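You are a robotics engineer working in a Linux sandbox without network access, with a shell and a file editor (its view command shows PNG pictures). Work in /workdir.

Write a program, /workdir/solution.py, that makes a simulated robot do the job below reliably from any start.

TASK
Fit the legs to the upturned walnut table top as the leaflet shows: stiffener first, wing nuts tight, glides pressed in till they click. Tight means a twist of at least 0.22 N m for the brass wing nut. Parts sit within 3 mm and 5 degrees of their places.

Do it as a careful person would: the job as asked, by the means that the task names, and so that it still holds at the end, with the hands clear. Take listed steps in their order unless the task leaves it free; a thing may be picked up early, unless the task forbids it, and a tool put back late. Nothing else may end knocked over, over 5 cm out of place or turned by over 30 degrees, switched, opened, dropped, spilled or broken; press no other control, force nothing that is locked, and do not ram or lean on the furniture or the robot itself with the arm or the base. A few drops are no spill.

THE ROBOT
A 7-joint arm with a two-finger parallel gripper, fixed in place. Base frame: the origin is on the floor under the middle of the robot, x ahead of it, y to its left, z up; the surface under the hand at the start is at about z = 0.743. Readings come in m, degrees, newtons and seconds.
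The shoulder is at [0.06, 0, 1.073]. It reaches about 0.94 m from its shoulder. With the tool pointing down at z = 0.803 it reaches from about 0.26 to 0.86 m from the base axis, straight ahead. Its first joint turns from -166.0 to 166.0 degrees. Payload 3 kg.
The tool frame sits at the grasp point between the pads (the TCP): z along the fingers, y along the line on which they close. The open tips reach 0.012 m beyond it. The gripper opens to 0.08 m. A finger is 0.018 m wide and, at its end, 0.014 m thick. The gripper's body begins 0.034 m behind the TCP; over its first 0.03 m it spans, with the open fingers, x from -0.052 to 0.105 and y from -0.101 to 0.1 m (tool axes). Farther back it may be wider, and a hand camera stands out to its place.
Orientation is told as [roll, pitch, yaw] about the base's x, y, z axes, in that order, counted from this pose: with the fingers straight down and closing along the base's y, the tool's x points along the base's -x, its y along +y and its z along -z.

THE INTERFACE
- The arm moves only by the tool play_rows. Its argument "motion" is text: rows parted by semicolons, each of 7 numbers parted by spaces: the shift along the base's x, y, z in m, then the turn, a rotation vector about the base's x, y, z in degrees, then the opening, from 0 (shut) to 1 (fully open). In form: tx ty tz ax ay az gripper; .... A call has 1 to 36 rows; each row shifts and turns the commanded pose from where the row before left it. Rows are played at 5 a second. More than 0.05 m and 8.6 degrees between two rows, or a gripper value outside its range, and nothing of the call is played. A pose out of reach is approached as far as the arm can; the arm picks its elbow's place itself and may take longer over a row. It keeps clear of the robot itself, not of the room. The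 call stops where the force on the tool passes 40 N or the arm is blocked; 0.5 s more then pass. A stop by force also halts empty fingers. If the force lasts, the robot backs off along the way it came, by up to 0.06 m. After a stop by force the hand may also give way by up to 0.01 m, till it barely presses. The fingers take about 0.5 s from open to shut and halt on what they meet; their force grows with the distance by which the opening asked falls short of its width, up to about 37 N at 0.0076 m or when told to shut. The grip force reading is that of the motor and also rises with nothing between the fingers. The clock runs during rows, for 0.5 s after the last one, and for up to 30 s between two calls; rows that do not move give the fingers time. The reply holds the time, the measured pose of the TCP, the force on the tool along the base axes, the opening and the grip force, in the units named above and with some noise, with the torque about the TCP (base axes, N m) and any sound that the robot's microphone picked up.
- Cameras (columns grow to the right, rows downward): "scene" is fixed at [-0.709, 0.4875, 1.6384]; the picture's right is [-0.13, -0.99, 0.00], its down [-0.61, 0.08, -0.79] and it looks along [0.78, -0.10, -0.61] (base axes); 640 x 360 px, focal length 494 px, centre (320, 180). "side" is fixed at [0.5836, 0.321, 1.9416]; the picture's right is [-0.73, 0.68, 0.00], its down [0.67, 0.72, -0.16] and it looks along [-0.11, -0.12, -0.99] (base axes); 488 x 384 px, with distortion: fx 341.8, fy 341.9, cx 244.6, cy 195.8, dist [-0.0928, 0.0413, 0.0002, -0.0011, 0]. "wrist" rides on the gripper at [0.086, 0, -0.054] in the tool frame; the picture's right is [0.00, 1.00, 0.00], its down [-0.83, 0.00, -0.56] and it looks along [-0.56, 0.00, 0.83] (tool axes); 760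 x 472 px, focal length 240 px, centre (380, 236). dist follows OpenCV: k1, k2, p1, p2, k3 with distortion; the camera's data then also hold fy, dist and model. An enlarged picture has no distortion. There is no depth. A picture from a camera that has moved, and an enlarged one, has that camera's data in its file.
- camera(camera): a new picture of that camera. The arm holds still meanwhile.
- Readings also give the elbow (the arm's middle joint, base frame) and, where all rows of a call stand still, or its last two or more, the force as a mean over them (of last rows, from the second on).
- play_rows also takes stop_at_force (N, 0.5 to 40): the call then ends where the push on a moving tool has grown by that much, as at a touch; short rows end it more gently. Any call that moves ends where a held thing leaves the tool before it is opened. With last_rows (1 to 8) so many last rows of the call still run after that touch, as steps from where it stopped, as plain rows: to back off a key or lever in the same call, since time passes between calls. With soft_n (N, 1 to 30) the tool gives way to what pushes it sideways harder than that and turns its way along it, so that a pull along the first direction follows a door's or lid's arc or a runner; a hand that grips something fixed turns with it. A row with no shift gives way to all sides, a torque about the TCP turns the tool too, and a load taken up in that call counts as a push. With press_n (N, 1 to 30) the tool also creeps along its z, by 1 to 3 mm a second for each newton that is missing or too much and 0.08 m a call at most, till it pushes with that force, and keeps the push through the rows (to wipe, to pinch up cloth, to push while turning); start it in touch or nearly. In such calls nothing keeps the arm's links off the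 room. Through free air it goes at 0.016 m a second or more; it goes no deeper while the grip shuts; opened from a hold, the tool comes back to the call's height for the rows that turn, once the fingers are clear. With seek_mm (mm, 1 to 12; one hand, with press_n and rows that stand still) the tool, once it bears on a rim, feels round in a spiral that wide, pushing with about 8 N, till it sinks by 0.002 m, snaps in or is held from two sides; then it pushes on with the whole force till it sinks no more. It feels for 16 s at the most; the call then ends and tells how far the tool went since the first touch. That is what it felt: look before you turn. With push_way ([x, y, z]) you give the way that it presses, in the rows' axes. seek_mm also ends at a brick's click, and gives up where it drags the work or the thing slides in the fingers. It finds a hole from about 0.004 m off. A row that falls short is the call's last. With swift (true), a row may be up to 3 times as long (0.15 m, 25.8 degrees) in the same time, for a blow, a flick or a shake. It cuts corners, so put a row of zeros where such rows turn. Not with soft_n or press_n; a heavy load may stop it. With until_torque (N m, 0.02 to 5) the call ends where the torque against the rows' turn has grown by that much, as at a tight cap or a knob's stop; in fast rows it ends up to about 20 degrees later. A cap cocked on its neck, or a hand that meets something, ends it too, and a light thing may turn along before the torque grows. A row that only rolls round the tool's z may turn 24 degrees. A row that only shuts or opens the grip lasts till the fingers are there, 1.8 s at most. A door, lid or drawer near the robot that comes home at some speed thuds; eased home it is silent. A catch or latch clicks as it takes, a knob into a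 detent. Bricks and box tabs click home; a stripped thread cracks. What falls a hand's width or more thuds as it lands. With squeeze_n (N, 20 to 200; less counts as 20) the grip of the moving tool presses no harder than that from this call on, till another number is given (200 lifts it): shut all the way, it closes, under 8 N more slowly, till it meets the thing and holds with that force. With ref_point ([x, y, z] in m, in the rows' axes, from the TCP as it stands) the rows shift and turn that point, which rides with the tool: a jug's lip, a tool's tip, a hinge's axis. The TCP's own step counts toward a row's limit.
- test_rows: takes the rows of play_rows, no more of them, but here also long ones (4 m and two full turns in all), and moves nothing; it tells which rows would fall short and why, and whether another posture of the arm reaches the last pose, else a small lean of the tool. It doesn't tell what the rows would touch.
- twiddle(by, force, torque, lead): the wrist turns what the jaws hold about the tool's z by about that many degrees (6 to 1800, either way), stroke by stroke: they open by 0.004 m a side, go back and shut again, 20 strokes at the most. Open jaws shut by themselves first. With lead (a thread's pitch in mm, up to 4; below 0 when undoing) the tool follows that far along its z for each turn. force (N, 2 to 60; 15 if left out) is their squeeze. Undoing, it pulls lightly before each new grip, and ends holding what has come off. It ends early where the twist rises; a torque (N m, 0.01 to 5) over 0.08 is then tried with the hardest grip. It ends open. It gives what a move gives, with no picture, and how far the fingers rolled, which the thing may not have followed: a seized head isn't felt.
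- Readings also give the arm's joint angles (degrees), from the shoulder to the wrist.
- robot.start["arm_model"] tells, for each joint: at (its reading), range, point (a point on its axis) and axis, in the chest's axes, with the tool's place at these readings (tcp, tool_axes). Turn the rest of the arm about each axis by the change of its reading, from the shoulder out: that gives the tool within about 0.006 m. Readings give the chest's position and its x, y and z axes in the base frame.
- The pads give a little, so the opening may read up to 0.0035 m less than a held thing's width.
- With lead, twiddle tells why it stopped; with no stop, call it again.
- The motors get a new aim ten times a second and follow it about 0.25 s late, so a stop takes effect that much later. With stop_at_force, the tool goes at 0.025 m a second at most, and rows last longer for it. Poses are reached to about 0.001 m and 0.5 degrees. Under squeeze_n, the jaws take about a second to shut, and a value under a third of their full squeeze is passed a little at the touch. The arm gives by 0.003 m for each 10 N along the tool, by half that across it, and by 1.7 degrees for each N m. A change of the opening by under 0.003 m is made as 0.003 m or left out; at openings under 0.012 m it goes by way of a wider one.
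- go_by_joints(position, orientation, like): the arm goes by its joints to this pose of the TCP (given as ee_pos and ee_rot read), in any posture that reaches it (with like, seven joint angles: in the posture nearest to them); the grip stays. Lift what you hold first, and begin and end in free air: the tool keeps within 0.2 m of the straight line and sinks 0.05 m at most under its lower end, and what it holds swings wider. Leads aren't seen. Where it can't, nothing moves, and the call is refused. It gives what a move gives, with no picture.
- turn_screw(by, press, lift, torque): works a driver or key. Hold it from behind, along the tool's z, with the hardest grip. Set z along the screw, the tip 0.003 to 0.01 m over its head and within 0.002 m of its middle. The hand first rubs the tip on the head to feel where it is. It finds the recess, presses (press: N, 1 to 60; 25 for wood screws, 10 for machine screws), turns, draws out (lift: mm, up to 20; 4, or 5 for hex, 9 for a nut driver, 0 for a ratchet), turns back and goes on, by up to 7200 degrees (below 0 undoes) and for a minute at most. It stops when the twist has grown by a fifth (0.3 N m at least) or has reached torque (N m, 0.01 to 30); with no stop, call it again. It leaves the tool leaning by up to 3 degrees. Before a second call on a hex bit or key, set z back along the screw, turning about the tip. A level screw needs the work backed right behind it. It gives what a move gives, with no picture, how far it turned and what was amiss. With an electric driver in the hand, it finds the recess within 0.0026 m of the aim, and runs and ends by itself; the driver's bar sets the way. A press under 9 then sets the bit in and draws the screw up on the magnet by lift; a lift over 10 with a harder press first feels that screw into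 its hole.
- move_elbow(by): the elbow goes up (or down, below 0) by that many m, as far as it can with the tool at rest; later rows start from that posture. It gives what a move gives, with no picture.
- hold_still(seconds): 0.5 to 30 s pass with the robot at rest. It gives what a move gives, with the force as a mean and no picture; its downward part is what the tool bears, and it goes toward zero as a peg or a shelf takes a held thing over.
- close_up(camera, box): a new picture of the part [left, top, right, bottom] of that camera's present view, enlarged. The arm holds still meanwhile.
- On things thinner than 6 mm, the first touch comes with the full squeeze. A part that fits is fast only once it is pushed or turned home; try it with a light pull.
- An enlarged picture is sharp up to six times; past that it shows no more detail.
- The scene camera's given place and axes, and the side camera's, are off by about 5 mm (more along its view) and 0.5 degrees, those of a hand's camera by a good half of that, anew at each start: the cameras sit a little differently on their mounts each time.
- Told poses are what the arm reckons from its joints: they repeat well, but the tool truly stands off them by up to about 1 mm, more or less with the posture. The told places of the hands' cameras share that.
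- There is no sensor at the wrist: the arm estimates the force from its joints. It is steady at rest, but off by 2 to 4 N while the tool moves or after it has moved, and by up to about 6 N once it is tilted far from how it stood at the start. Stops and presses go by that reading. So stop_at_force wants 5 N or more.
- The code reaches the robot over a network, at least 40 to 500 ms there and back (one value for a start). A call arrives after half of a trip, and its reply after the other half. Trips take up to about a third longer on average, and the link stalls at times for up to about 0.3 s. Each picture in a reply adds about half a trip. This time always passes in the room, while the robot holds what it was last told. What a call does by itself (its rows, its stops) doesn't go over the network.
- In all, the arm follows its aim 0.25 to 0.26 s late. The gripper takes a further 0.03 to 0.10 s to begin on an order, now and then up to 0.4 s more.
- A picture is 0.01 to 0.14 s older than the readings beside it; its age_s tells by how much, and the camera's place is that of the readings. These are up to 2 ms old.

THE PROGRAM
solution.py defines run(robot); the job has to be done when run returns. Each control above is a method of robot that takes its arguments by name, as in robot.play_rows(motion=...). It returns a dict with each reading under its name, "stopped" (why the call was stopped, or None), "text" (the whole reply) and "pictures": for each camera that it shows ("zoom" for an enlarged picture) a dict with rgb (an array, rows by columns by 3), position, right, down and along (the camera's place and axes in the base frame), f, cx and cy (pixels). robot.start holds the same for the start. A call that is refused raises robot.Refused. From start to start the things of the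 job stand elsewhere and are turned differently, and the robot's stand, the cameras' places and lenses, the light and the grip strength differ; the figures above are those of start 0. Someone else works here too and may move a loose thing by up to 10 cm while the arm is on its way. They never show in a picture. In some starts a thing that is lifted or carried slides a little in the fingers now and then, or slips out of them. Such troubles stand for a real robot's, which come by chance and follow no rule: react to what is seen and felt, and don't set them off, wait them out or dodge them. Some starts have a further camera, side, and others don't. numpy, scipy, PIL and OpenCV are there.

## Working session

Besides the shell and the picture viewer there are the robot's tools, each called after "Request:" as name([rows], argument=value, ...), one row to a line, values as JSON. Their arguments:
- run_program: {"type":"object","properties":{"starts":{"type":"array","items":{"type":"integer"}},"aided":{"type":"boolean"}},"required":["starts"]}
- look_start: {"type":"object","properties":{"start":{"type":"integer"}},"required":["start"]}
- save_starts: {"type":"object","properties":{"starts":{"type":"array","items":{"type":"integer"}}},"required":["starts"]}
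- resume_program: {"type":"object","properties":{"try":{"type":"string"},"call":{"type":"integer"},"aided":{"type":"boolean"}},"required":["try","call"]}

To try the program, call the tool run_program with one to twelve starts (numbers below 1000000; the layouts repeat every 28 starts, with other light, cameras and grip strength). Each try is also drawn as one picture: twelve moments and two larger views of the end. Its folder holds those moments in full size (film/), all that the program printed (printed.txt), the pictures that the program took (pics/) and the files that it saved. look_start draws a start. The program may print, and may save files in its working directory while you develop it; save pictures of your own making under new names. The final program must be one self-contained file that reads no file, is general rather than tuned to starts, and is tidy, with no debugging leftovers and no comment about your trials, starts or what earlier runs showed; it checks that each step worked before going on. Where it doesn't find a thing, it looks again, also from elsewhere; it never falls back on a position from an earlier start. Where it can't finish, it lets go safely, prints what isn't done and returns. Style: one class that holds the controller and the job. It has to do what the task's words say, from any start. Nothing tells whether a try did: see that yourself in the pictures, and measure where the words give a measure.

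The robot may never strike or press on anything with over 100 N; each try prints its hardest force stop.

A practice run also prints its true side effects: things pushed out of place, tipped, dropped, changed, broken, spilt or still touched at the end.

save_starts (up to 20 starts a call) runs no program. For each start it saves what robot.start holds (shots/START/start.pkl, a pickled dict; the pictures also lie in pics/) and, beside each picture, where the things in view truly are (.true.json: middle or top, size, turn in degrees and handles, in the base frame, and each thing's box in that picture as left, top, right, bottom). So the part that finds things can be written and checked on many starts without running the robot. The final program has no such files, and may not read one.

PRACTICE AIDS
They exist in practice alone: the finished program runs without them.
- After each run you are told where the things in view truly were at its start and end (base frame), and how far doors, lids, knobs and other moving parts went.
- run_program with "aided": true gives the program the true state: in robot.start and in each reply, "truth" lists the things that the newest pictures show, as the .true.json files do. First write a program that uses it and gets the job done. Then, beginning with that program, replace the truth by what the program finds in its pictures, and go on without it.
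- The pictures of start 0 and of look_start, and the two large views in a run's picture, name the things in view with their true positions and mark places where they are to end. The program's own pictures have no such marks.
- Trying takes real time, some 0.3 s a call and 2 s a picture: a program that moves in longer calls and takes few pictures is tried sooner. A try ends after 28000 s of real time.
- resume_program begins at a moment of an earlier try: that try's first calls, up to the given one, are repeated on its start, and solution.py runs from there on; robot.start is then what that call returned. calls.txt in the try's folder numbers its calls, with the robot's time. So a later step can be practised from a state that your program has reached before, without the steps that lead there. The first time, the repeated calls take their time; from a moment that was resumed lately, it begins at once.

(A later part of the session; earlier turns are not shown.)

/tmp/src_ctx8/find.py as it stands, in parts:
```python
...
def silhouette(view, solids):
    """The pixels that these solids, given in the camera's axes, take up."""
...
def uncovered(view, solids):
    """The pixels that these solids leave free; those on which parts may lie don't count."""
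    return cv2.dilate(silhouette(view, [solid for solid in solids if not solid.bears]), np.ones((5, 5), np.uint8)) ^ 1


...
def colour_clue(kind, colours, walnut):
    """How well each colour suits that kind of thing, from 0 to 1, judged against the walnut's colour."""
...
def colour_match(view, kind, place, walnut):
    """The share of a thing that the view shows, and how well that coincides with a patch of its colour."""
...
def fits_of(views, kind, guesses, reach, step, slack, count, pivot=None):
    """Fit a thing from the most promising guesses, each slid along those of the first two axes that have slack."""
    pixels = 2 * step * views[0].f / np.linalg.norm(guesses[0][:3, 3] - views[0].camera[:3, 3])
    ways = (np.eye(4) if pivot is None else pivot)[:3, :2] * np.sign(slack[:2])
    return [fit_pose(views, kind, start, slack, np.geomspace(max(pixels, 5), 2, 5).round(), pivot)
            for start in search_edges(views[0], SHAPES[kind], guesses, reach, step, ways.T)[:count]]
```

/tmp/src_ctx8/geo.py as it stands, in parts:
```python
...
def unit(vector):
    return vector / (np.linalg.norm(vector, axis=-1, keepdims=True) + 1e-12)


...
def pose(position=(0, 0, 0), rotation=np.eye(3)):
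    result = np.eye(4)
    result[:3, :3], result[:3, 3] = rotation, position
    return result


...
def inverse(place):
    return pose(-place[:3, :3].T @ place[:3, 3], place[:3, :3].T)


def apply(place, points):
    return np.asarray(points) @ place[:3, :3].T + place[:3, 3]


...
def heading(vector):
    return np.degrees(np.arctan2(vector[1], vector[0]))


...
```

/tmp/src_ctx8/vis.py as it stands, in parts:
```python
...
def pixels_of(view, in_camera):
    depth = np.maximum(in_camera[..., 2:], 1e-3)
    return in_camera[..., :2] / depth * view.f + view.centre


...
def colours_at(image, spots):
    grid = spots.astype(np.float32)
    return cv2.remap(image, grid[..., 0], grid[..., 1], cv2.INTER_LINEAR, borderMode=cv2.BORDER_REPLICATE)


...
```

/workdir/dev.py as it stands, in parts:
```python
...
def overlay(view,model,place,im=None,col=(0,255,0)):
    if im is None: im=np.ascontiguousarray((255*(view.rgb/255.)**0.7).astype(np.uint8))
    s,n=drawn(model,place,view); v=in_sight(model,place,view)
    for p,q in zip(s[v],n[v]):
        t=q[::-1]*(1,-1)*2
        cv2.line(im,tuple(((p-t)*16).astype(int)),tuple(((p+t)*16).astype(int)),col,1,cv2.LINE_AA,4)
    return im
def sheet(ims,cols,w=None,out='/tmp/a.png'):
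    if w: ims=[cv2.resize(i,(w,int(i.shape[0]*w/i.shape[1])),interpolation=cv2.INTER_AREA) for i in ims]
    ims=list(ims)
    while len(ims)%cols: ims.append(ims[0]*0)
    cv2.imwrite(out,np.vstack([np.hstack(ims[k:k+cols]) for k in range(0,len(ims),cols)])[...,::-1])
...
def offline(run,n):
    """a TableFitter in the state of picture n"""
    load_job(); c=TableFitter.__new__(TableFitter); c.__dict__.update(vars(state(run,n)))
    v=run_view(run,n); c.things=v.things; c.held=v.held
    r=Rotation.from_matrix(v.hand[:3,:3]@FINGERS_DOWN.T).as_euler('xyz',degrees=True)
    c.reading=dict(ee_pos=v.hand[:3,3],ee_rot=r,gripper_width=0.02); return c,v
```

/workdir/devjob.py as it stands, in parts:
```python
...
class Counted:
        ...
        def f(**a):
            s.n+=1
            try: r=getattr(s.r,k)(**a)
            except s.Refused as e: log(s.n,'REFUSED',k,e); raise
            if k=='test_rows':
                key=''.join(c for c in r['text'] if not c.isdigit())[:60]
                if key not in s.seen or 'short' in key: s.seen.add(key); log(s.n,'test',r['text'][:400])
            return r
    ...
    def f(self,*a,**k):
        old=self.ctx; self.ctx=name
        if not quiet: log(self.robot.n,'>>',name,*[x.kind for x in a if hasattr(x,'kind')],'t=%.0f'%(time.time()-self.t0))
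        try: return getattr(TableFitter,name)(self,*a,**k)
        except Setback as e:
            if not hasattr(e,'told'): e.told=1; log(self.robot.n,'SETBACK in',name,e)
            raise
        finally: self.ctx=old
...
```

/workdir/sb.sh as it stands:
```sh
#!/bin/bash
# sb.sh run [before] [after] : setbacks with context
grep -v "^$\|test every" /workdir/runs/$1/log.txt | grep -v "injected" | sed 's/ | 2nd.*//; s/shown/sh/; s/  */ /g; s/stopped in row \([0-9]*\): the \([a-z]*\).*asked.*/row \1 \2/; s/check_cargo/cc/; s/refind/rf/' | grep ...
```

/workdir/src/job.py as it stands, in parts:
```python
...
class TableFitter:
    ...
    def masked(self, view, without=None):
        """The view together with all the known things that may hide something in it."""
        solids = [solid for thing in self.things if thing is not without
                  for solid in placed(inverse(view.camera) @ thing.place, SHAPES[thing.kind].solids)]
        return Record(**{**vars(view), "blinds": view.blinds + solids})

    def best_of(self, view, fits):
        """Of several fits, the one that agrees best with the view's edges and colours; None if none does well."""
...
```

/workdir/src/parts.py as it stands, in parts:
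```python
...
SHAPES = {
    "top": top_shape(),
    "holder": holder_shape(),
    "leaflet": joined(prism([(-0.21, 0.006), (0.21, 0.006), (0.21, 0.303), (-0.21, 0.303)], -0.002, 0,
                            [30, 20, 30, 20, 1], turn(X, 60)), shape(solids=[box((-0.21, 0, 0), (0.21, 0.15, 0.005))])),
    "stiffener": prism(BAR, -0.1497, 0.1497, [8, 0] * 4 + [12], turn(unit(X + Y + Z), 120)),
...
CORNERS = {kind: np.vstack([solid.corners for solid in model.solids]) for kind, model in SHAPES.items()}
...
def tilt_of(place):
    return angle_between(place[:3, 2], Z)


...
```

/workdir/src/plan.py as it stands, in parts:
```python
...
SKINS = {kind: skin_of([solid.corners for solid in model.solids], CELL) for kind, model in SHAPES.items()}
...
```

```bash
cd /workdir; for s in 14 15 16 17 18 19 20 21; do echo -n "$s snaps $(grep -c snap runs/054_start$s/log.txt) | "; grep "stroke" runs/054_start$s/log.txt | sed 's/.*T //; s/ w .*//; s/  */ /g' | awk '{s=$0; gsub(/[][]/," ",s); n=split(s,a," "); if(a[n]>0.3) printf "%s/%s ",a[n-1],a[n]; else printf ". "}'; echo; done; for s in 19 20; do grep -B4 -A3 "40 N" runs/054_start$s/log.txt | sed 's/ | 2nd.*//; s/  */ /g' | cut -c1-150; echo; done; ./sb.sh 054_start18 2 3 | grep -v ">> \|check_top" | cut -c1-120
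```

```text
14 snaps 4 | /0.61 /0.84 /0.57 0.37/0.68 
15 snaps 4 | /0.64 . 0.35/0.51 0.42/0.58 0.07/0.69 
16 snaps 4 | 0.54/0.56 0.4/0.56 0.39/0.57 /0.58 
17 snaps 4 | 0.45/0.45 0.47/0.6 0.43/0.41 0.47/0.41 
18 snaps 4 | 0.5/0.55 0.3/0.37 0.38/0.6 0.11/0.62 0.48/0.54 
19 snaps 4 | 0.41/0.43 0.52/0.4 0.36/0.53 0.53/0.76 
20 snaps 4 | 0.42/0.43 0.53/0.59 0.53/0.49 0.41/0.45 
21 snaps 4 | 0.49/0.58 0.42/0.56 0.34/0.6 0.33/0.59 
4 top OK [450.9 130.7 769.2] yaw 90 tilt 0.0 sup 0.97 shown 0.00 ovl 0.00
5 test every row is in reach
7 STOP pos [389.9 131. 783.1] F [-1.2 -0.6 0.3] Tz 0.23 w 0.0198 stopped in row 13: the force on the tool passed its limit at 40 N (the readings are f
7 lower off [-1. 0.1 19. -0.04 0.09 -0. ] F [-1.2 -0.6 0.3]
calib [-0.5 1.74 -1.25 0.29 0.06 -0.03] True [449.85 130.11 770.2 ]
27 find_leaflet leaflet OK [ 16.5 210.1 -30.4] yaw -6 tilt 0.0 sup 0.92 shown 0.77 ovl 0.75

4 top OK [551.3 30. 769.7] yaw 90 tilt 0.0 sup 0.92 shown 0.00 ovl 0.00
5 test every row is in reach
7 STOP pos [491.1 30.1 783.2] F [-0.3 -1. -1.2] Tz -0.04 w 0.0198 stopped in row 14: the force on the tool passed its limit at 40 N (the readings are 
7 lower off [-0.2 0. 18.6 0.19 0.11 0.2 ] F [-0.3 -1. -1.2]
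calib [ 0.48 2.43 -1.99 0.39 -0.02 -0.04] True [549.97 29.81 770.3 ]
27 find_leaflet leaflet OK [-119.1 205.3 -30.7] yaw -6 tilt 0.0 sup 0.99 shown 0.49 ovl 0.83

65 forget stiffener [325.1 91.3 66.5] yaw 91 tilt 0.2
65 LOST pos [718.3 88.7 857. ] F [ 0.4 -1.4 -1.1] Tz 0.14 w 0.0 stopped in row 3: the held thing left the tool; the comm
65 SETBACK in line_up the part has slipped out of the fingers
69 scan stiffener OK [324.6 94.1 -30.6] yaw 91 tilt 0.1 sup 0.94 sh 0.75 ovl 0.88
--
101 misfit 0.6 up 0.1
104 unwind [ -8.1 2.1 43.2 143.9 -2.4 34.7 -7.8] [ 35.6 2.2 -0.2 115.4 -0.1 62.6 -0.2]
104 MOVE nut [167.3 170.1 -31. ] yaw -175 tilt 0.7 STAGE lean 10 cost 4.3 w 0.039 [0. 0. 0.01]
110 rf nut OK [167.3 171.1 -30.5] yaw -175 tilt 0.6 sup 0.94 sh 1.00 ovl 0.97
117 shut pos [678.2 272.9 757.6] F [0.52 1.31 1.4 ] Tz -0.01 w 0.0375 
--
172 forget frame [222.7 0.4 33.5] yaw 1 tilt 0.2
172 LOST pos [681.2 201. 897.8] F [0.1 0. 0.6] Tz 0.13 w 0.0 stopped in row 4: the held thing left the tool; the command
172 SETBACK in line_up the part has slipped out of the fingers
176 scan frame OK [265.2 -3.2 -30.2] yaw 3 tilt 0.2 sup 0.95 sh 0.91 ovl 0.86
--
306 forget washer [-22.4 63.2 68.1] yaw 75 tilt 0.8
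306 LOST pos [466.9 329.1 847.2] F [ 1.4 -0.9 -0.3] Tz 0.04 w 0.0 stopped in row 16: the held thing left the tool; the c
306 SETBACK in line_up the part has slipped out of the fingers
310 scan washer OK [-57.2 68.2 0.4] yaw 45 tilt 0.1 sup 0.98 sh 1.00 ovl 0.80
--
464 forget nut [247. 2.4 26.4] yaw -94 tilt 0.4
464 LOST pos [614.5 96. 810.8] F [-0.2 0.1 0.5] Tz -0.08 w 0.0 stopped in row 11: the held thing left the tool; the comm
464 SETBACK in line_up the part has slipped out of the fingers
468 scan nut OK [283.1 16.7 -30.7] yaw 61 tilt 0.5 sup 0.85 sh 1.00 ovl 0.94
--
670 rf glide OK [144.9 125.2 110.9] yaw 45 tilt 0.3 sup 0.80 sh 0.31 ovl 0.91
670 misfit 0.4 up 0.2
670 MOVE glide [-472.2 115.4 -10.5] yaw 45 tilt 179.7 STAGE lean 27 cost 14.3 w 0.026 [0. 0. 0.02]
676 rf glide OK [-472.6 114.7 -9.9] yaw 45 tilt 179.8 sup 0.82 sh 1.00 ovl 0.53
684 shut pos [186.9 683.8 756.4] F [ 1.3 1.28 -0.1 ] Tz 0.23 w 0.0248 
--
688 cc glide OK slip [-1.19 -0.05 1.06 -0.25 -1.72 0.15] sup 0.77 sh 1.00 ovl 0.64
695 rf glide OK [ -0.3 122.2 13.6] yaw 0 tilt 89.8 sup 0.86 sh 1.00 ovl 0.92
695 MOVE glide [ -0.3 122.2 13.6] yaw 0 tilt 89.8 STAGE lean 0 cost 7.5 w 0.026 [0. 0. 0.02]
701 rf glide OK [ -0.1 122.2 13.8] yaw 1 tilt 89.9 sup 0.92 sh 1.00 ovl 0.94
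708 shut pos [512. 342.6 792.6] F [-0.29 1.79 1.47] Tz 0.1 w 0.0249 
--
744 rf glide NO [ 145.1 -126.9 117.3] yaw 0 tilt 0.5 sup 0.58 sh 0.47 ovl 0.72
744 forget glide [ 144.9 -127.1 112.6] yaw 0 tilt 0.2
744 SETBACK in insert the part isn't in its seat
748 scan glide NO [ 143.3 -119.2 18.1] yaw -85 tilt 90.1 sup 0.42 sh 0.33 ovl 0.75
749 scan glide OK [ 167.5 -120.5 8.6] yaw -87 tilt 67.8 sup 0.59 sh 0.28 ovl 0.55
--
752 forget glide [ 167.5 -120.5 8.6] yaw -87 tilt 67.8
752 SETBACK the hand can't get at the glide
756 scan glide NO [ 247.6 -101.3 -29.5] yaw -148 tilt 33.6 sup 0.37 sh 0.32 ovl 0.65
```

View /workdir/runs/054_start18/film.png

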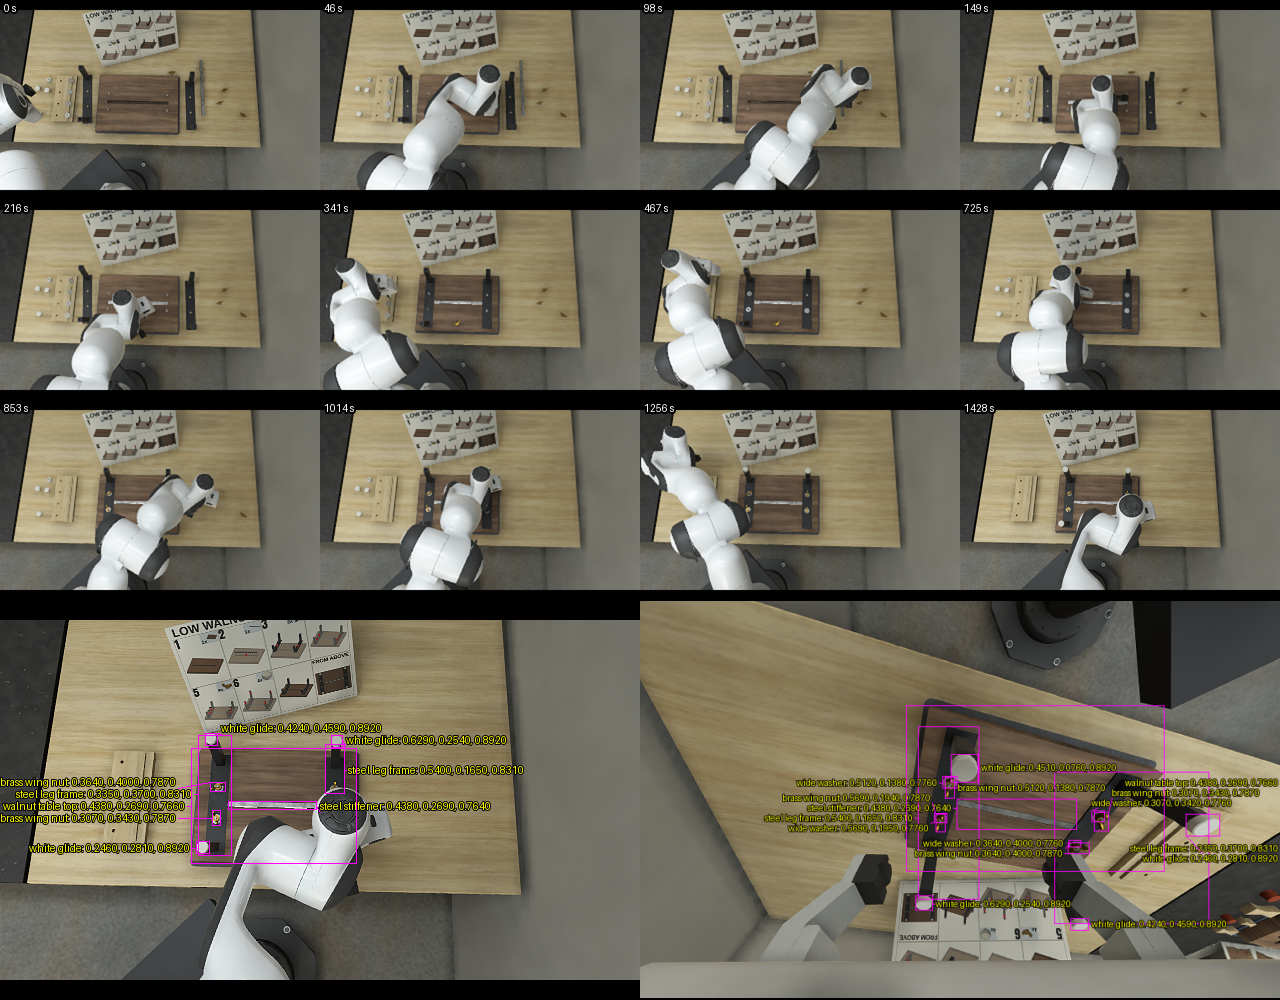

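```bash
cd /workdir; sed -n 86,112p src/geo.py; grep -h "scan frame\|refind frame" runs/053_start10/log.txt | sed 's/ | 2nd.*//; s/  */ /g' | cut -c1-110 | head -24; cat > /tmp/fall.py <<'E'
def fallen_poses(kind, view, near, floor, walnut):
    """Poses, near a point and in any attitude, in which a long part covers a patch of its colour."""
    clue = np.float32((colour_clue(kind, view.image, walnut) - 0.5) * uncovered(view, view.blinds))
    chance, corners = np.random.default_rng(0), CORNERS[kind] - CORNERS[kind].mean(axis=0)
    core = chance.permutation(SKINS[kind])[:90] - CORNERS[kind].mean(axis=0)
    shell = core + 0.022 * unit(chance.normal(size=core.shape))
    spread = np.array([0.1, 0.1, 0.03, *((130, 20) if kind == "frame" else (25, 8)), 90])
    tries = (*near[:2], floor + 0.025, 0, 0, 0) + spread * chance.uniform(-1, 1, (30000, 6))
    for scatter in np.geomspace(0.14, 0.012, 9):
        turns = Rotation.from_euler("yxz", tries[:, 3:], degrees=True).as_matrix()
        centres = tries[:, :3] - np.outer((turns[:, 2] @ corners.T).min(axis=1), Z)
        blurred = cv2.GaussianBlur(clue, (0, 0), 0.05 * scatter * view.f / np.linalg.norm(near - view.camera[:3, 3]))
        inner, outer = (colours_at(blurred, pixels_of(view, apply(
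            inverse(view.camera), points @ turns.transpose(0, 2, 1) + centres[:, None]))).mean(axis=1) for points in (core, shell))
        order = np.argsort(0.7 * outer - inner)
        cells = np.floor(tries[order] / (1, 1, 1, 30, 99, 30) + 0.5)
        best = order[np.sort(np.unique(cells, axis=0, return_index=True)[1])][:40]
        tries = np.vstack([tries[best], np.repeat(tries[best], 150, axis=0) + scatter * spread * chance.normal(size=(150 * len(best), 6))])
    return [pose(centres[index], turns[index]) @ pose(-CORNERS[kind].mean(axis=0)) for index in best[:12]]
E
cat > /tmp/t3.py <<'E'
exec(open('/workdir/dev.py').read()); exec(open('/tmp/fall.py').read())
import sys
ims=[]
for run,n,kind,near in eval(sys.argv[1]):
    c,v=offline(run,n); v=c.masked(v); t0=time.time()
    G=fallen_poses(kind,v,apply(c.top,near),c.bench,c.walnut); t1=time.time()
    F=fits_of([v],kind,G,0.008,0.002,(0.004,0.004,0.006,4,4,4),8); b=c.best_of(v,F); f=b or max(F,key=lambda f:f.support)
    p=inverse(c.top)@f.place
    print(run,n,bool(b),p[:3,3],'yaw %.0f tilt %.0f sup %.2f'%(heading(p[:3,1]),tilt_of(p),f.support),'ovl %.2f'%colour_match(v,kind,f.place,c.walnut).overlap,'%.1f %.1f s'%(t1-t0,time.time()-t1),[round(g.support,2) for g in F])
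    im=overlay(v,SHAPES[kind],inverse(v.camera)@G[0],col=(255,0,0)); ims.append(overlay(v,SHAPES[kind],inverse(v.camera)@f.place,im))
sheet(ims,3,620)
E
grep -n "camera\|close_up" runs/053_start10/calls.txt | awk '{split($1,a,":"); if(a[2]>=96&&a[2]<=160) printf "%s:%s ",a[2],$NF}'
```

```text
def solid_of(corners, bears=False):
    return Record(corners=corners, planes=np.unique(ConvexHull(corners).equations.round(7), axis=0), bears=bears)


def box(low, high, bears=False):
    return solid_of(corners_of(low, high), bears)


def placed(place, solids):
    return [Record(corners=apply(place, solid.corners), planes=solid.planes @ inverse(place), bears=solid.bears)
            for solid in solids]


def skin_of(hulls, spacing):
    """Points all over the surfaces of convex bodies, each given by its corners."""
    points = []
    for corners in hulls:
        for first, second, third in corners[ConvexHull(corners).simplices]:
            longest = np.linalg.norm([second - first, third - second, first - third], axis=1).max()
            shares = np.linspace(0, 1, int(longest / spacing) + 2)
            out, across = (values.reshape(-1, 1) for values in np.meshgrid(shares, shares))
            points.append(first + out * (second - first + across * (third - second)))
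    points = np.vstack([*hulls, *points])
    return points[np.unique((points / spacing).round(), axis=0, return_index=True)[1]]


def corners_of(low, high):
31 scan frame OK [-259.8 -8.6 -31. ] yaw -1 tilt 0.0 sup 0.95 shown 1.00 ovl 0.64
32 scan frame OK [276.1 123.5 -31. ] yaw 2 tilt 0.1 sup 0.90 shown 0.64 ovl 0.82
72 refind frame NO [233.7 174.1 -30.9] yaw 1 tilt 0.1 sup 0.55 shown 0.55 ovl 0.16
73 scan frame NO [233.6 171.4 -30.9] yaw 1 tilt 0.1 sup 0.55 shown 0.57 ovl 0.29
74 scan frame OK [254.2 122. -8.5] yaw 3 tilt 71.8 sup 0.63 shown 0.81 ovl 0.62
85 refind frame OK [255. 122.2 -8.1] yaw 3 tilt 71.7 sup 0.80 shown 0.73 ovl 0.93
100 scan frame OK [266.7 113. -5. ] yaw -173 tilt 96.4 sup 0.87 shown 1.00 ovl 0.78
142 refind frame NO [308.2 109. -31. ] yaw -176 tilt 0.0 sup 0.08 shown 0.62 ovl 0.00
143 scan frame NO [153.6 245.2 -0.1] yaw 131 tilt 75.0 sup 0.50 shown 0.18 ovl 0.59
144 scan frame NO [ 6.7 294.9 -30.8] yaw 29 tilt 0.0 sup 0.26 shown 0.14 ovl 0.49
145 scan frame NO [ 91. 384.2 -30.8] yaw -2 tilt 0.0 sup 0.57 shown 0.00 ovl 0.00
152 scan frame NO [146.2 259.5 -9. ] yaw 139 tilt 68.3 sup 0.48 shown 0.14 ovl 0.58
154 scan frame NO [ -9.9 256.5 1.8] yaw -112 tilt 97.8 sup 0.46 shown 0.14 ovl 0.50
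158 scan frame NO [138.8 409.1 -30.8] yaw 5 tilt 0.0 sup 0.18 shown 0.03 ovl 0.00
159 scan frame OK [139.3 456.2 -30.8] yaw 15 tilt 0.0 sup 1.00 shown 0.86 ovl 0.11
654 refind frame OK [-257.7 -9. -30.8] yaw -1 tilt 0.0 sup 0.97 shown 0.83 ovl 0.70
700 refind frame OK [-143.5 -1.1 0.4] yaw -0 tilt 0.1 sup 0.95 shown 0.93 ovl 0.71
705 scan frame NO [-67.3 96.1 -31. ] yaw 13 tilt 0.1 sup 0.24 shown 0.90 ovl 0.17
706 scan frame NO [-19.8 8.7 -31. ] yaw 32 tilt 0.0 sup 0.29 shown 0.51 ovl 0.37
712 refind frame NO [140.8 -2.4 -31.1] yaw 4 tilt 0.0 sup 0.37 shown 0.70 ovl 0.04
717 scan frame NO [-87. 91.5 -31. ] yaw 26 tilt 0.0 sup 0.33 shown 0.88 ovl 0.24
718 scan frame NO [-122.9 191.1 -27.1] yaw 29 tilt 8.3 sup 0.37 shown 0.47 ovl 0.54
722 scan frame NO [-128.8 80.6 -30.9] yaw 45 tilt 0.0 sup 0.24 shown 0.51 ovl 0.39
723 scan frame NO [-220. 21.7 -31. ] yaw -2 tilt 0.0 sup 0.03 shown 0.18 ovl 0.14
98:camera 99:close_up 100:close_up 101:close_up 107:camera 110:camera 113:close_up 124:close_up 125:close_up 128:close_up 129:close_up 138:close_up 141:camera 142:close_up 143:close_up 144:close_up 145:close_up 148:camera 151:camera 152:close_up 153:close_up 154:close_up 157:camera 158:close_up 159:close_up 
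```

```bash
cd /workdir; grep -h " OK " runs/05[0-4]*/log.txt | sed 's/ | 2nd.*//' | awk '$NF<0.3' | sed 's/  */ /g' | cut -c1-110 | head -20; python /tmp/t3.py "[('053_start10',71,'frame',(.26,.12,0)),('053_start10',98,'frame',(.26,.12,0)),('053_start10',141,'frame',(.12,.2,0)),('053_start10',143,'frame',(.15,.24,0)),('053_start10',148,'frame',(.1,.2,0)),('053_start10',151,'frame',(.1,.2,0)),('053_start6',288,'frame',(.15,0,0)),('053_start6',289,'frame',(.15,0,0)),('053_start10',71,'stiffener',(.22,0,0))]"
```

```text
4 top OK [402.3 447.2 772.1] yaw 135 tilt 0.0 sup 0.92 shown 0.00 ovl 0.00
596 check_cargo glide OK slip [ 0.11 -0.12 -0.17 0.3 0.04 0.07] sup 0.84 shown 1.00 ovl 0.09
4 top OK [501.9 -16.9 773. ] yaw 90 tilt 0.0 sup 0.93 shown 0.00 ovl 0.00
548 check_cargo glide OK slip [ 0.49 0.01 -0.24 -0.25 0.37 0.02] sup 0.94 shown 0.43 ovl 0.09
580 check_cargo glide OK slip [ 0.34 0. -0.11 -0.04 0.49 -0.01] sup 0.94 shown 0.39 ovl 0.02
669 check_cargo glide OK slip [ 0.27 -0. -0.15 0.01 0.11 0. ] sup 0.95 shown 0.44 ovl 0.07
4 top OK [508.8 413.1 772.8] yaw 135 tilt 0.0 sup 0.77 shown 0.00 ovl 0.00
4 top OK [474.3 303.6 770.2] yaw 135 tilt 0.0 sup 0.92 shown 0.00 ovl 0.00
682 check_cargo glide OK slip [ 0.43 0.09 0.33 -0.82 -0.56 -0.52] sup 0.82 shown 1.00 ovl 0.12
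4 top OK [438.5 408.9 770.8] yaw 135 tilt 0.0 sup 0.92 shown 0.00 ovl 0.00
4 top OK [369.4 413.7 769.6] yaw 135 tilt 0.0 sup 0.79 shown 0.00 ovl 0.00
4 top OK [329.6 374.6 768.7] yaw 135 tilt 0.0 sup 0.94 shown 0.00 ovl 0.00
159 scan frame OK [139.3 456.2 -30.8] yaw 15 tilt 0.0 sup 1.00 shown 0.86 ovl 0.11
818 refind glide OK [-265.3 -179.9 -30.7] yaw 45 tilt 0.2 sup 0.89 shown 1.00 ovl 0.29
4 top OK [437.8 477.7 769.6] yaw 135 tilt 0.0 sup 0.95 shown 0.00 ovl 0.00
4 top OK [501.7 83.5 767.8] yaw 90 tilt 0.0 sup 0.94 shown 0.00 ovl 0.00
608 check_cargo glide OK slip [ 0.31 0.05 -0.18 -0.18 0.16 0.01] sup 1.00 shown 0.44 ovl 0.07
784 check_cargo glide OK slip [ 0.3 0.15 -0.37 -0.26 0.41 0.28] sup 0.93 shown 1.00 ovl 0.19
790 check_cargo glide OK slip [ 0.09 0.02 -0.17 0. -0.27 -0.04] sup 0.96 shown 0.83 ovl 0.18
4 top OK [367. 339. 770.3] yaw 135 tilt 0.0 sup 0.96 shown 0.00 ovl 0.00
053_start10 71 False [0.239 0.126 0.003] yaw 95 tilt 89 sup 0.51 ovl 0.52 0.8 0.4 s [0.49, 0.4, 0.41, 0.51, 0.44, 0.43, 0.32, 0.32]
053_start10 98 False [0.261 0.11  0.003] yaw 96 tilt 96 sup 0.50 ovl 0.53 0.9 0.4 s [0.5, 0.35, 0.34, 0.33, 0.25, 0.26, 0.37, 0.22]
053_start10 141 False [0.01  0.168 0.053] yaw 118 tilt 47 sup 0.39 ovl 0.12 0.8 0.4 s [0.39, 0.31, 0.25, 0.28, 0.27, 0.26, 0.35, 0.28]
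053_start10 143 False [-0.039  0.221  0.002] yaw 158 tilt 47 sup 0.44 ovl 0.39 0.9 0.4 s [0.44, 0.34, 0.29, 0.28, 0.3, 0.26, 0.22, 0.26]
053_start10 148 False [0.016 0.192 0.017] yaw 118 tilt 64 sup 0.56 ovl 0.17 0.8 0.4 s [0.48, 0.56, 0.41, 0.48, 0.47, 0.37, 0.38, 0.41]
053_start10 151 False [0.017 0.075 0.06 ] yaw 169 tilt 54 sup 0.52 ovl 0.04 0.8 0.4 s [0.48, 0.52, 0.49, 0.47, 0.47, 0.41, 0.4, 0.39]
053_start6 288 False [ 0.268 -0.047  0.107] yaw 118 tilt 132 sup 0.29 ovl 0.29 0.8 0.3 s [0.28, 0.27, 0.29, 0.27, 0.29, 0.28, 0.2, 0.18]
053_start6 289 True [0.18  0.011 0.037] yaw 91 tilt 113 sup 0.91 ovl 0.73 0.8 0.3 s [0.9, 0.91, 0.39, 0.42, 0.35, 0.26, 0.2, 0.15]
053_start10 71 True [ 0.26  -0.035  0.007] yaw -175 tilt 16 sup 0.93 ovl 0.85 0.8 0.3 s [0.74, 0.8, 0.7, 0.54, 0.7, 0.62, 0.93, 0.57]
```

View /tmp/a.png

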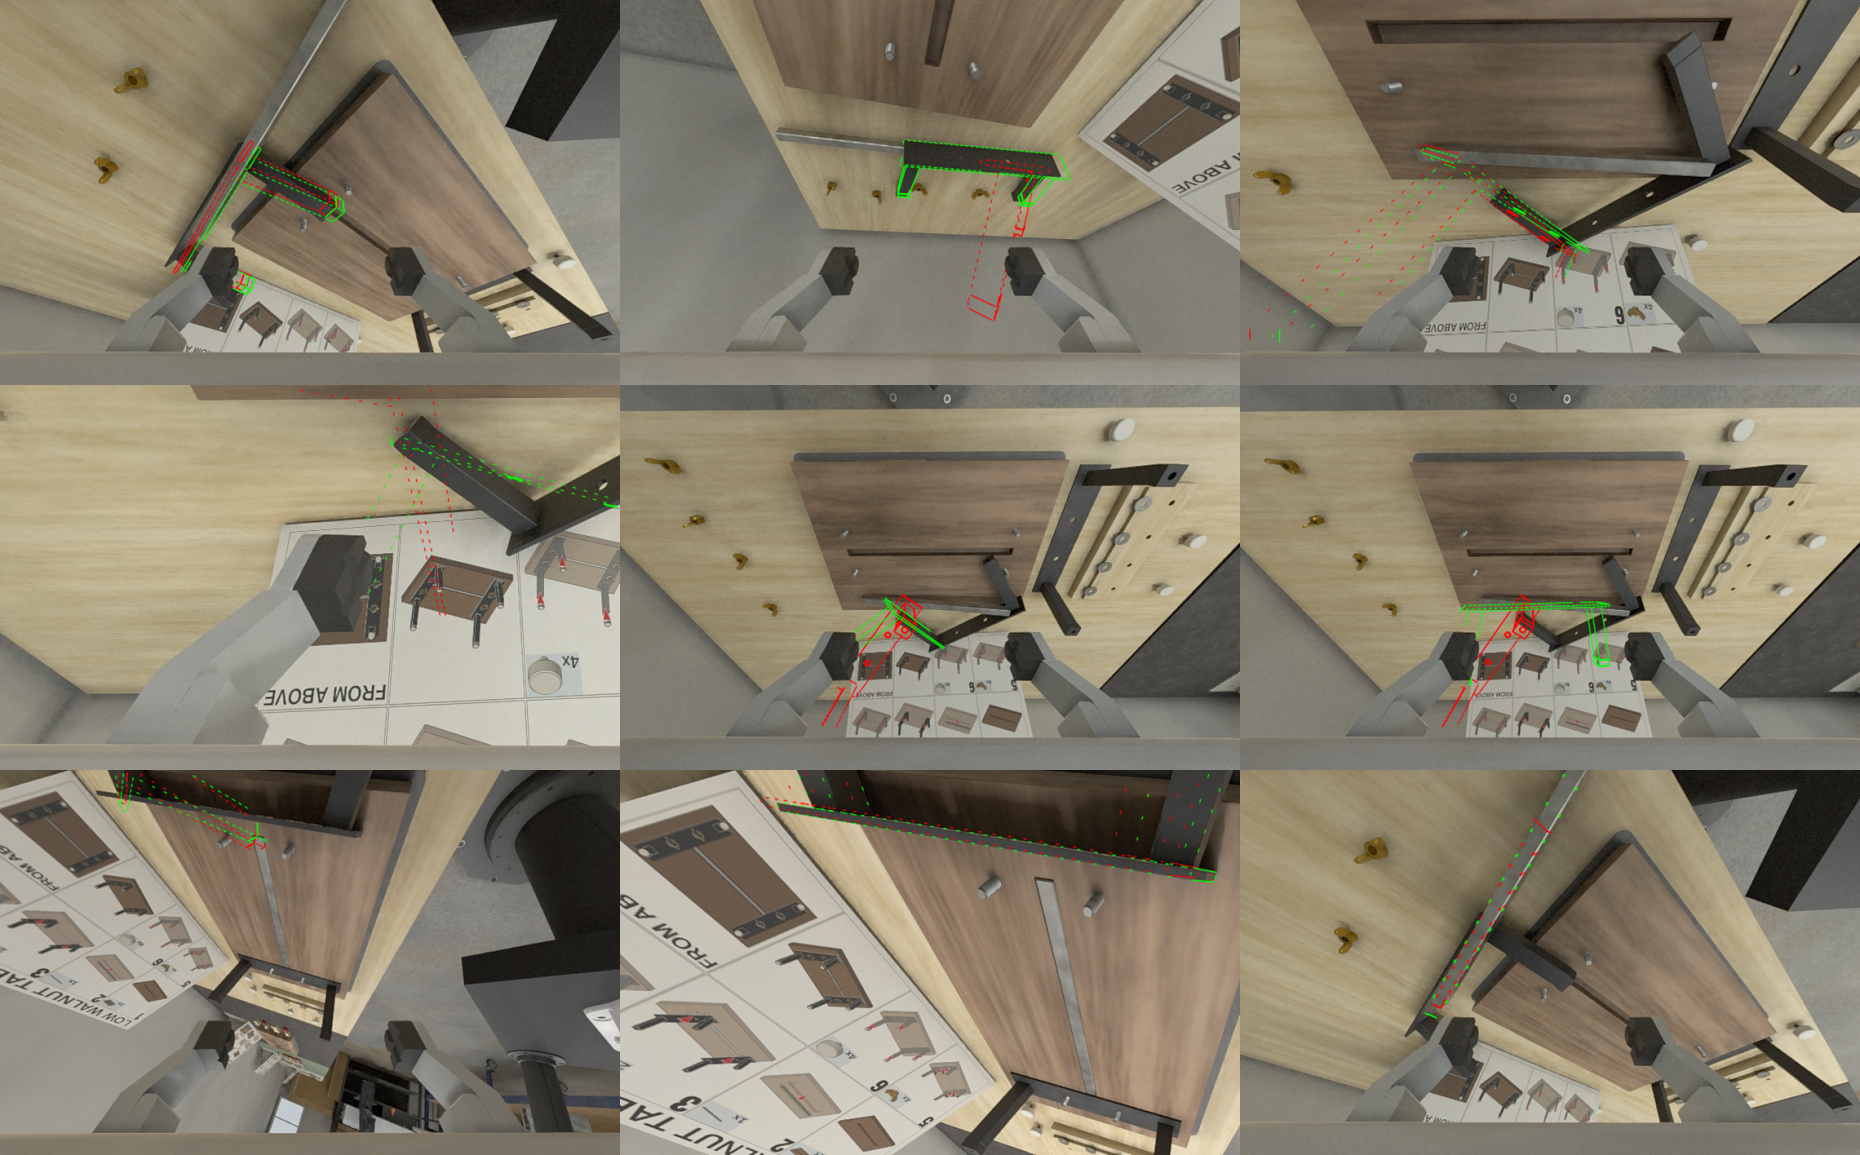

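```bash
cd /workdir; sed -i 's/c,v=offline(run,n); v=c.masked(v); t0=time.time()/c,v0=offline(run,n); c.things=[t for t in c.things if not (t.kind==kind and np.linalg.norm(t.place[:2,3]-apply(c.top,near)[:2])<0.1)]; v=c.masked(v0); t0=time.time(); w=Record(**{**vars(v0),"blinds":v0.blinds+[s for t in c.all_of(kind) for s in placed(inverse(v.camera)@t.place,SHAPES[kind].solids)]})/; s/fallen_poses(kind,v,/fallen_poses(kind,w,/' /tmp/t3.py
cat > /tmp/cases.txt <<'E'
[('053_start10',71,'frame',(.26,.12,0)),('053_start10',98,'frame',(.26,.12,0)),('053_start10',141,'frame',(-.02,.2,0)),('053_start10',85,'frame',(.26,.12,0)),('053_start10',148,'frame',(-.02,.2,0)),('053_start10',100,'frame',(.26,.12,0)),('053_start6',292,'frame',(.2,0,0)),('053_start6',289,'frame',(.15,0,0)),('053_start10',82,'stiffener',(.22,0,0))]
E
python /tmp/t3.py "$(cat /tmp/cases.txt)"
```

```text
053_start10 71 False [0.253 0.09  0.024] yaw 93 tilt 71 sup 0.55 ovl 0.53 0.9 0.5 s [0.49, 0.55, 0.46, 0.45, 0.45, 0.36, 0.32, 0.21]
053_start10 98 False [ 0.264  0.111 -0.   ] yaw 90 tilt 48 sup 0.34 ovl 0.32 0.9 0.5 s [0.29, 0.32, 0.32, 0.23, 0.34, 0.31, 0.3, 0.27]
053_start10 141 False [0.006 0.229 0.026] yaw 111 tilt 50 sup 0.46 ovl 0.16 0.9 0.4 s [0.46, 0.28, 0.35, 0.41, 0.45, 0.3, 0.36, 0.34]
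053_start10 85 False [0.129 0.176 0.032] yaw 75 tilt 20 sup 0.38 ovl 0.15 0.9 0.4 s [0.34, 0.31, 0.3, 0.23, 0.3, 0.36, 0.38, 0.12]
053_start10 148 False [-0.004  0.159  0.071] yaw 107 tilt 49 sup 0.56 ovl 0.51 0.9 0.4 s [0.44, 0.41, 0.48, 0.48, 0.38, 0.38, 0.37, 0.56]
053_start10 100 False [ 0.269  0.111 -0.   ] yaw 89 tilt 36 sup 0.24 ovl 0.51 0.8 0.5 s [0.23, 0.24, 0.23, 0.2, 0.16, 0.13, 0.13, 0.13]
053_start6 292 False [ 0.121 -0.079  0.136] yaw 82 tilt 154 sup 0.55 ovl 0.37 0.9 0.4 s [0.55, 0.29, 0.29, 0.23, 0.28, 0.24, 0.26, 0.21]
053_start6 289 True [0.181 0.011 0.039] yaw 91 tilt 113 sup 0.90 ovl 0.71 0.9 0.4 s [0.9, 0.74, 0.73, 0.62, 0.19, 0.19, 0.18, 0.23]
053_start10 82 False [ 0.238 -0.073  0.01 ] yaw 148 tilt 17 sup 0.57 ovl 0.64 0.9 0.3 s [0.57, 0.42, 0.44, 0.52, 0.43, 0.44, 0.55, 0.48]
```

View /tmp/a.png

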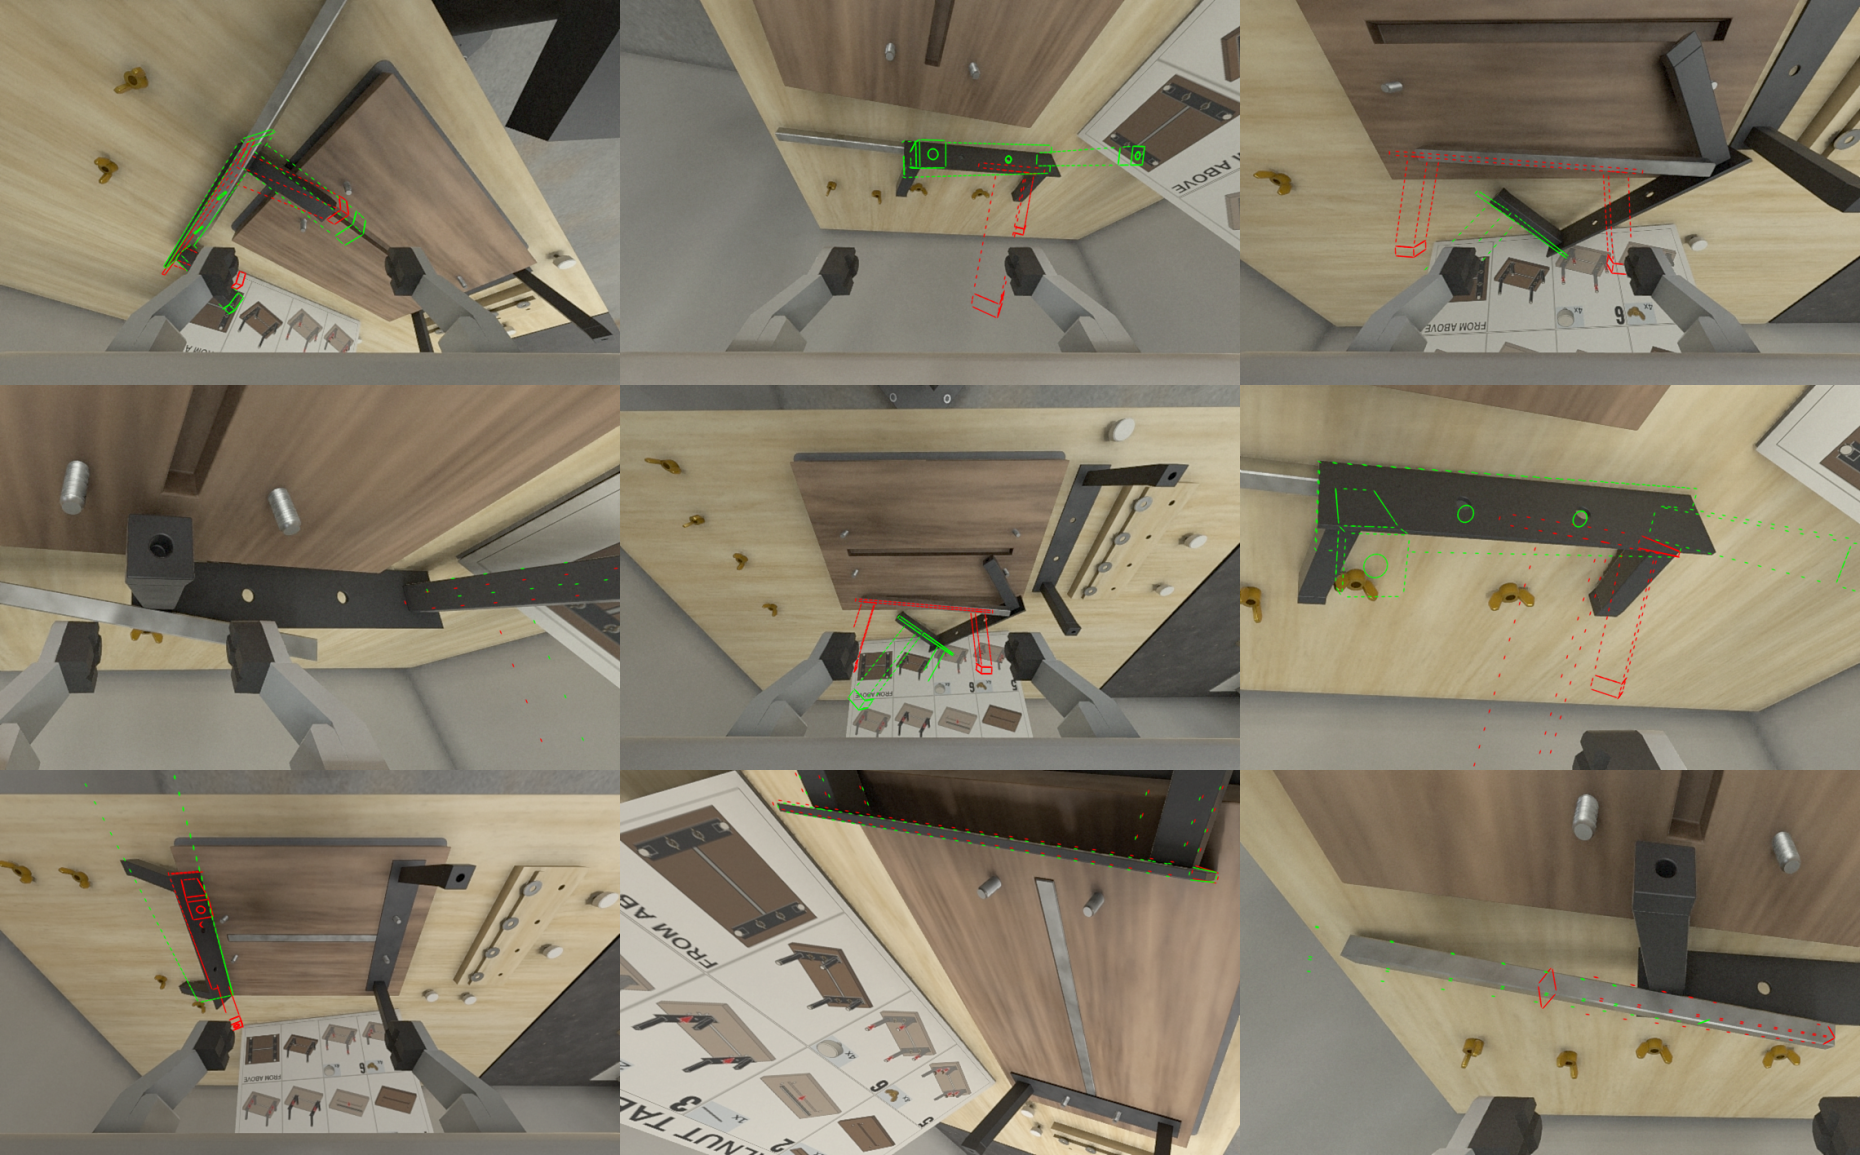

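```bash
cd /workdir; cat > /tmp/fall.py <<'E'
def fallen_frames(view, clue, near, floor):
    """Poses, near a point and in any attitude, in which a frame covers the most of these clues and little else."""
    clue, middle = cv2.resize(clue, None, fx=0.25, fy=0.25, interpolation=cv2.INTER_AREA), CORNERS["frame"].mean(axis=0)
    corners, chance = CORNERS["frame"] - middle, np.random.default_rng(0)

    def covered(blocks):
        mask = np.zeros(clue.shape, np.float32)
        for spots in blocks:
            cv2.fillConvexPoly(mask, cv2.convexHull(spots), 1.0, shift=2)
        return np.vdot(mask, clue)

    spread = np.array([0.1, 0.1, 0.02, 130, 15, 90])
    tries = (*near[:2], floor + 0.02, 0, 0, 0) + spread * chance.uniform(-1, 1, (20000, 6))
    for scatter in np.geomspace(0.2, 0.012, 11):
        turns = Rotation.from_euler("yxz", tries[:, 3:], degrees=True).as_matrix()
        points = corners @ turns.transpose(0, 2, 1)
        centres = tries[:, :3] - np.outer(points[..., 2].min(axis=1), Z)
        spots = np.clip(pixels_of(view, apply(inverse(view.camera), points + centres[:, None])) - 1.5, -4000, 4000)
        order = np.argsort([-covered(blocks) for blocks in np.int32(spots).reshape(len(tries), -1, 8, 2)])
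        best = order[np.sort(np.unique(np.round(tries[order, 3::2] / 30), axis=0, return_index=True)[1])][:24]
        changes = scatter * spread * chance.normal(size=(120, len(best), 6)) * (np.arange(120) > 0)[:, None, None]
        tries = np.clip(tries[best] + changes, (-2, -2, floor, -140, -25, -180), (2, 2, floor + 0.05, 140, 25, 180)).reshape(-1, 6)
    return [pose(centres[index], turns[index]) @ pose(-middle) for index in best[:8]]

def fallen_poses(kind,view,near,floor,walnut):
    clue=(colour_clue('frame',view.image,walnut)-0.5)*uncovered(view,view.blinds)
    bench=silhouette(view,[Record(corners=apply(inverse(view.camera)@c.plane,np.c_[c.outline,0*c.outline[:,0]]))])
    clue=np.float32(np.where(bench,clue,np.minimum(clue,0))); global CL; CL=clue
    return fallen_frames(view,clue,near,floor)
E
sed -i "s/,('053_start10',82,'stiffener',(.22,0,0))/,('053_start10',289,'frame',(-.02,.2,0))/" /tmp/cases.txt; sed -i 's/im=overlay(v,SHAPES\[kind\],inverse(v.camera)@G\[0\],col=(255,0,0));/im=overlay(v,SHAPES[kind],inverse(v.camera)@G[0],col=(255,0,0)); im[...,2]=np.where(CL>0.1,200,im[...,2]);/' /tmp/t3.py; python /tmp/t3.py "$(cat /tmp/cases.txt)"
```

```text
053_start10 71 True [ 0.254  0.122 -0.008] yaw 93 tilt 72 sup 0.62 ovl 0.73 1.0 0.4 s [0.58, 0.62, 0.39, 0.42, 0.52, 0.41, 0.33, 0.24]
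053_start10 98 False [0.261 0.117 0.003] yaw 90 tilt 101 sup 0.50 ovl 0.54 1.0 0.4 s [0.43, 0.5, 0.29, 0.4, 0.28, 0.28, 0.26, 0.31]
053_start10 141 True [-0.095  0.181  0.017] yaw 43 tilt 101 sup 0.66 ovl 0.61 1.0 0.5 s [0.66, 0.38, 0.36, 0.42, 0.5, 0.29, 0.3, 0.31]
053_start10 85 True [ 0.254  0.122 -0.008] yaw 93 tilt 72 sup 0.85 ovl 0.93 1.1 0.4 s [0.85, 0.8, 0.41, 0.35, 0.2, 0.22, 0.2, 0.17]
053_start10 148 True [-0.097  0.191  0.013] yaw -137 tilt 103 sup 0.69 ovl 0.62 1.0 0.5 s [0.68, 0.59, 0.66, 0.69, 0.35, 0.35, 0.42, 0.4]
053_start10 100 True [ 0.267  0.113 -0.005] yaw 93 tilt 96 sup 0.88 ovl 0.79 1.1 0.5 s [0.88, 0.6, 0.36, 0.32, 0.2, 0.17, 0.22, 0.21]
053_start6 292 True [0.182 0.013 0.015] yaw 88 tilt 108 sup 0.61 ovl 0.77 1.0 0.5 s [0.61, 0.6, 0.43, 0.43, 0.39, 0.36, 0.33, 0.37]
053_start6 289 False [ 0.332 -0.025  0.025] yaw 66 tilt 94 sup 0.53 ovl 0.87 1.0 0.3 s [0.42, 0.49, 0.53, 0.46, 0.38, 0.21, 0.33, 0.41]
053_start10 289 True [-0.095  0.192  0.011] yaw 41 tilt 101 sup 0.75 ovl 0.57 1.0 0.5 s [0.75, 0.65, 0.6, 0.72, 0.44, 0.48, 0.47, 0.44]
```

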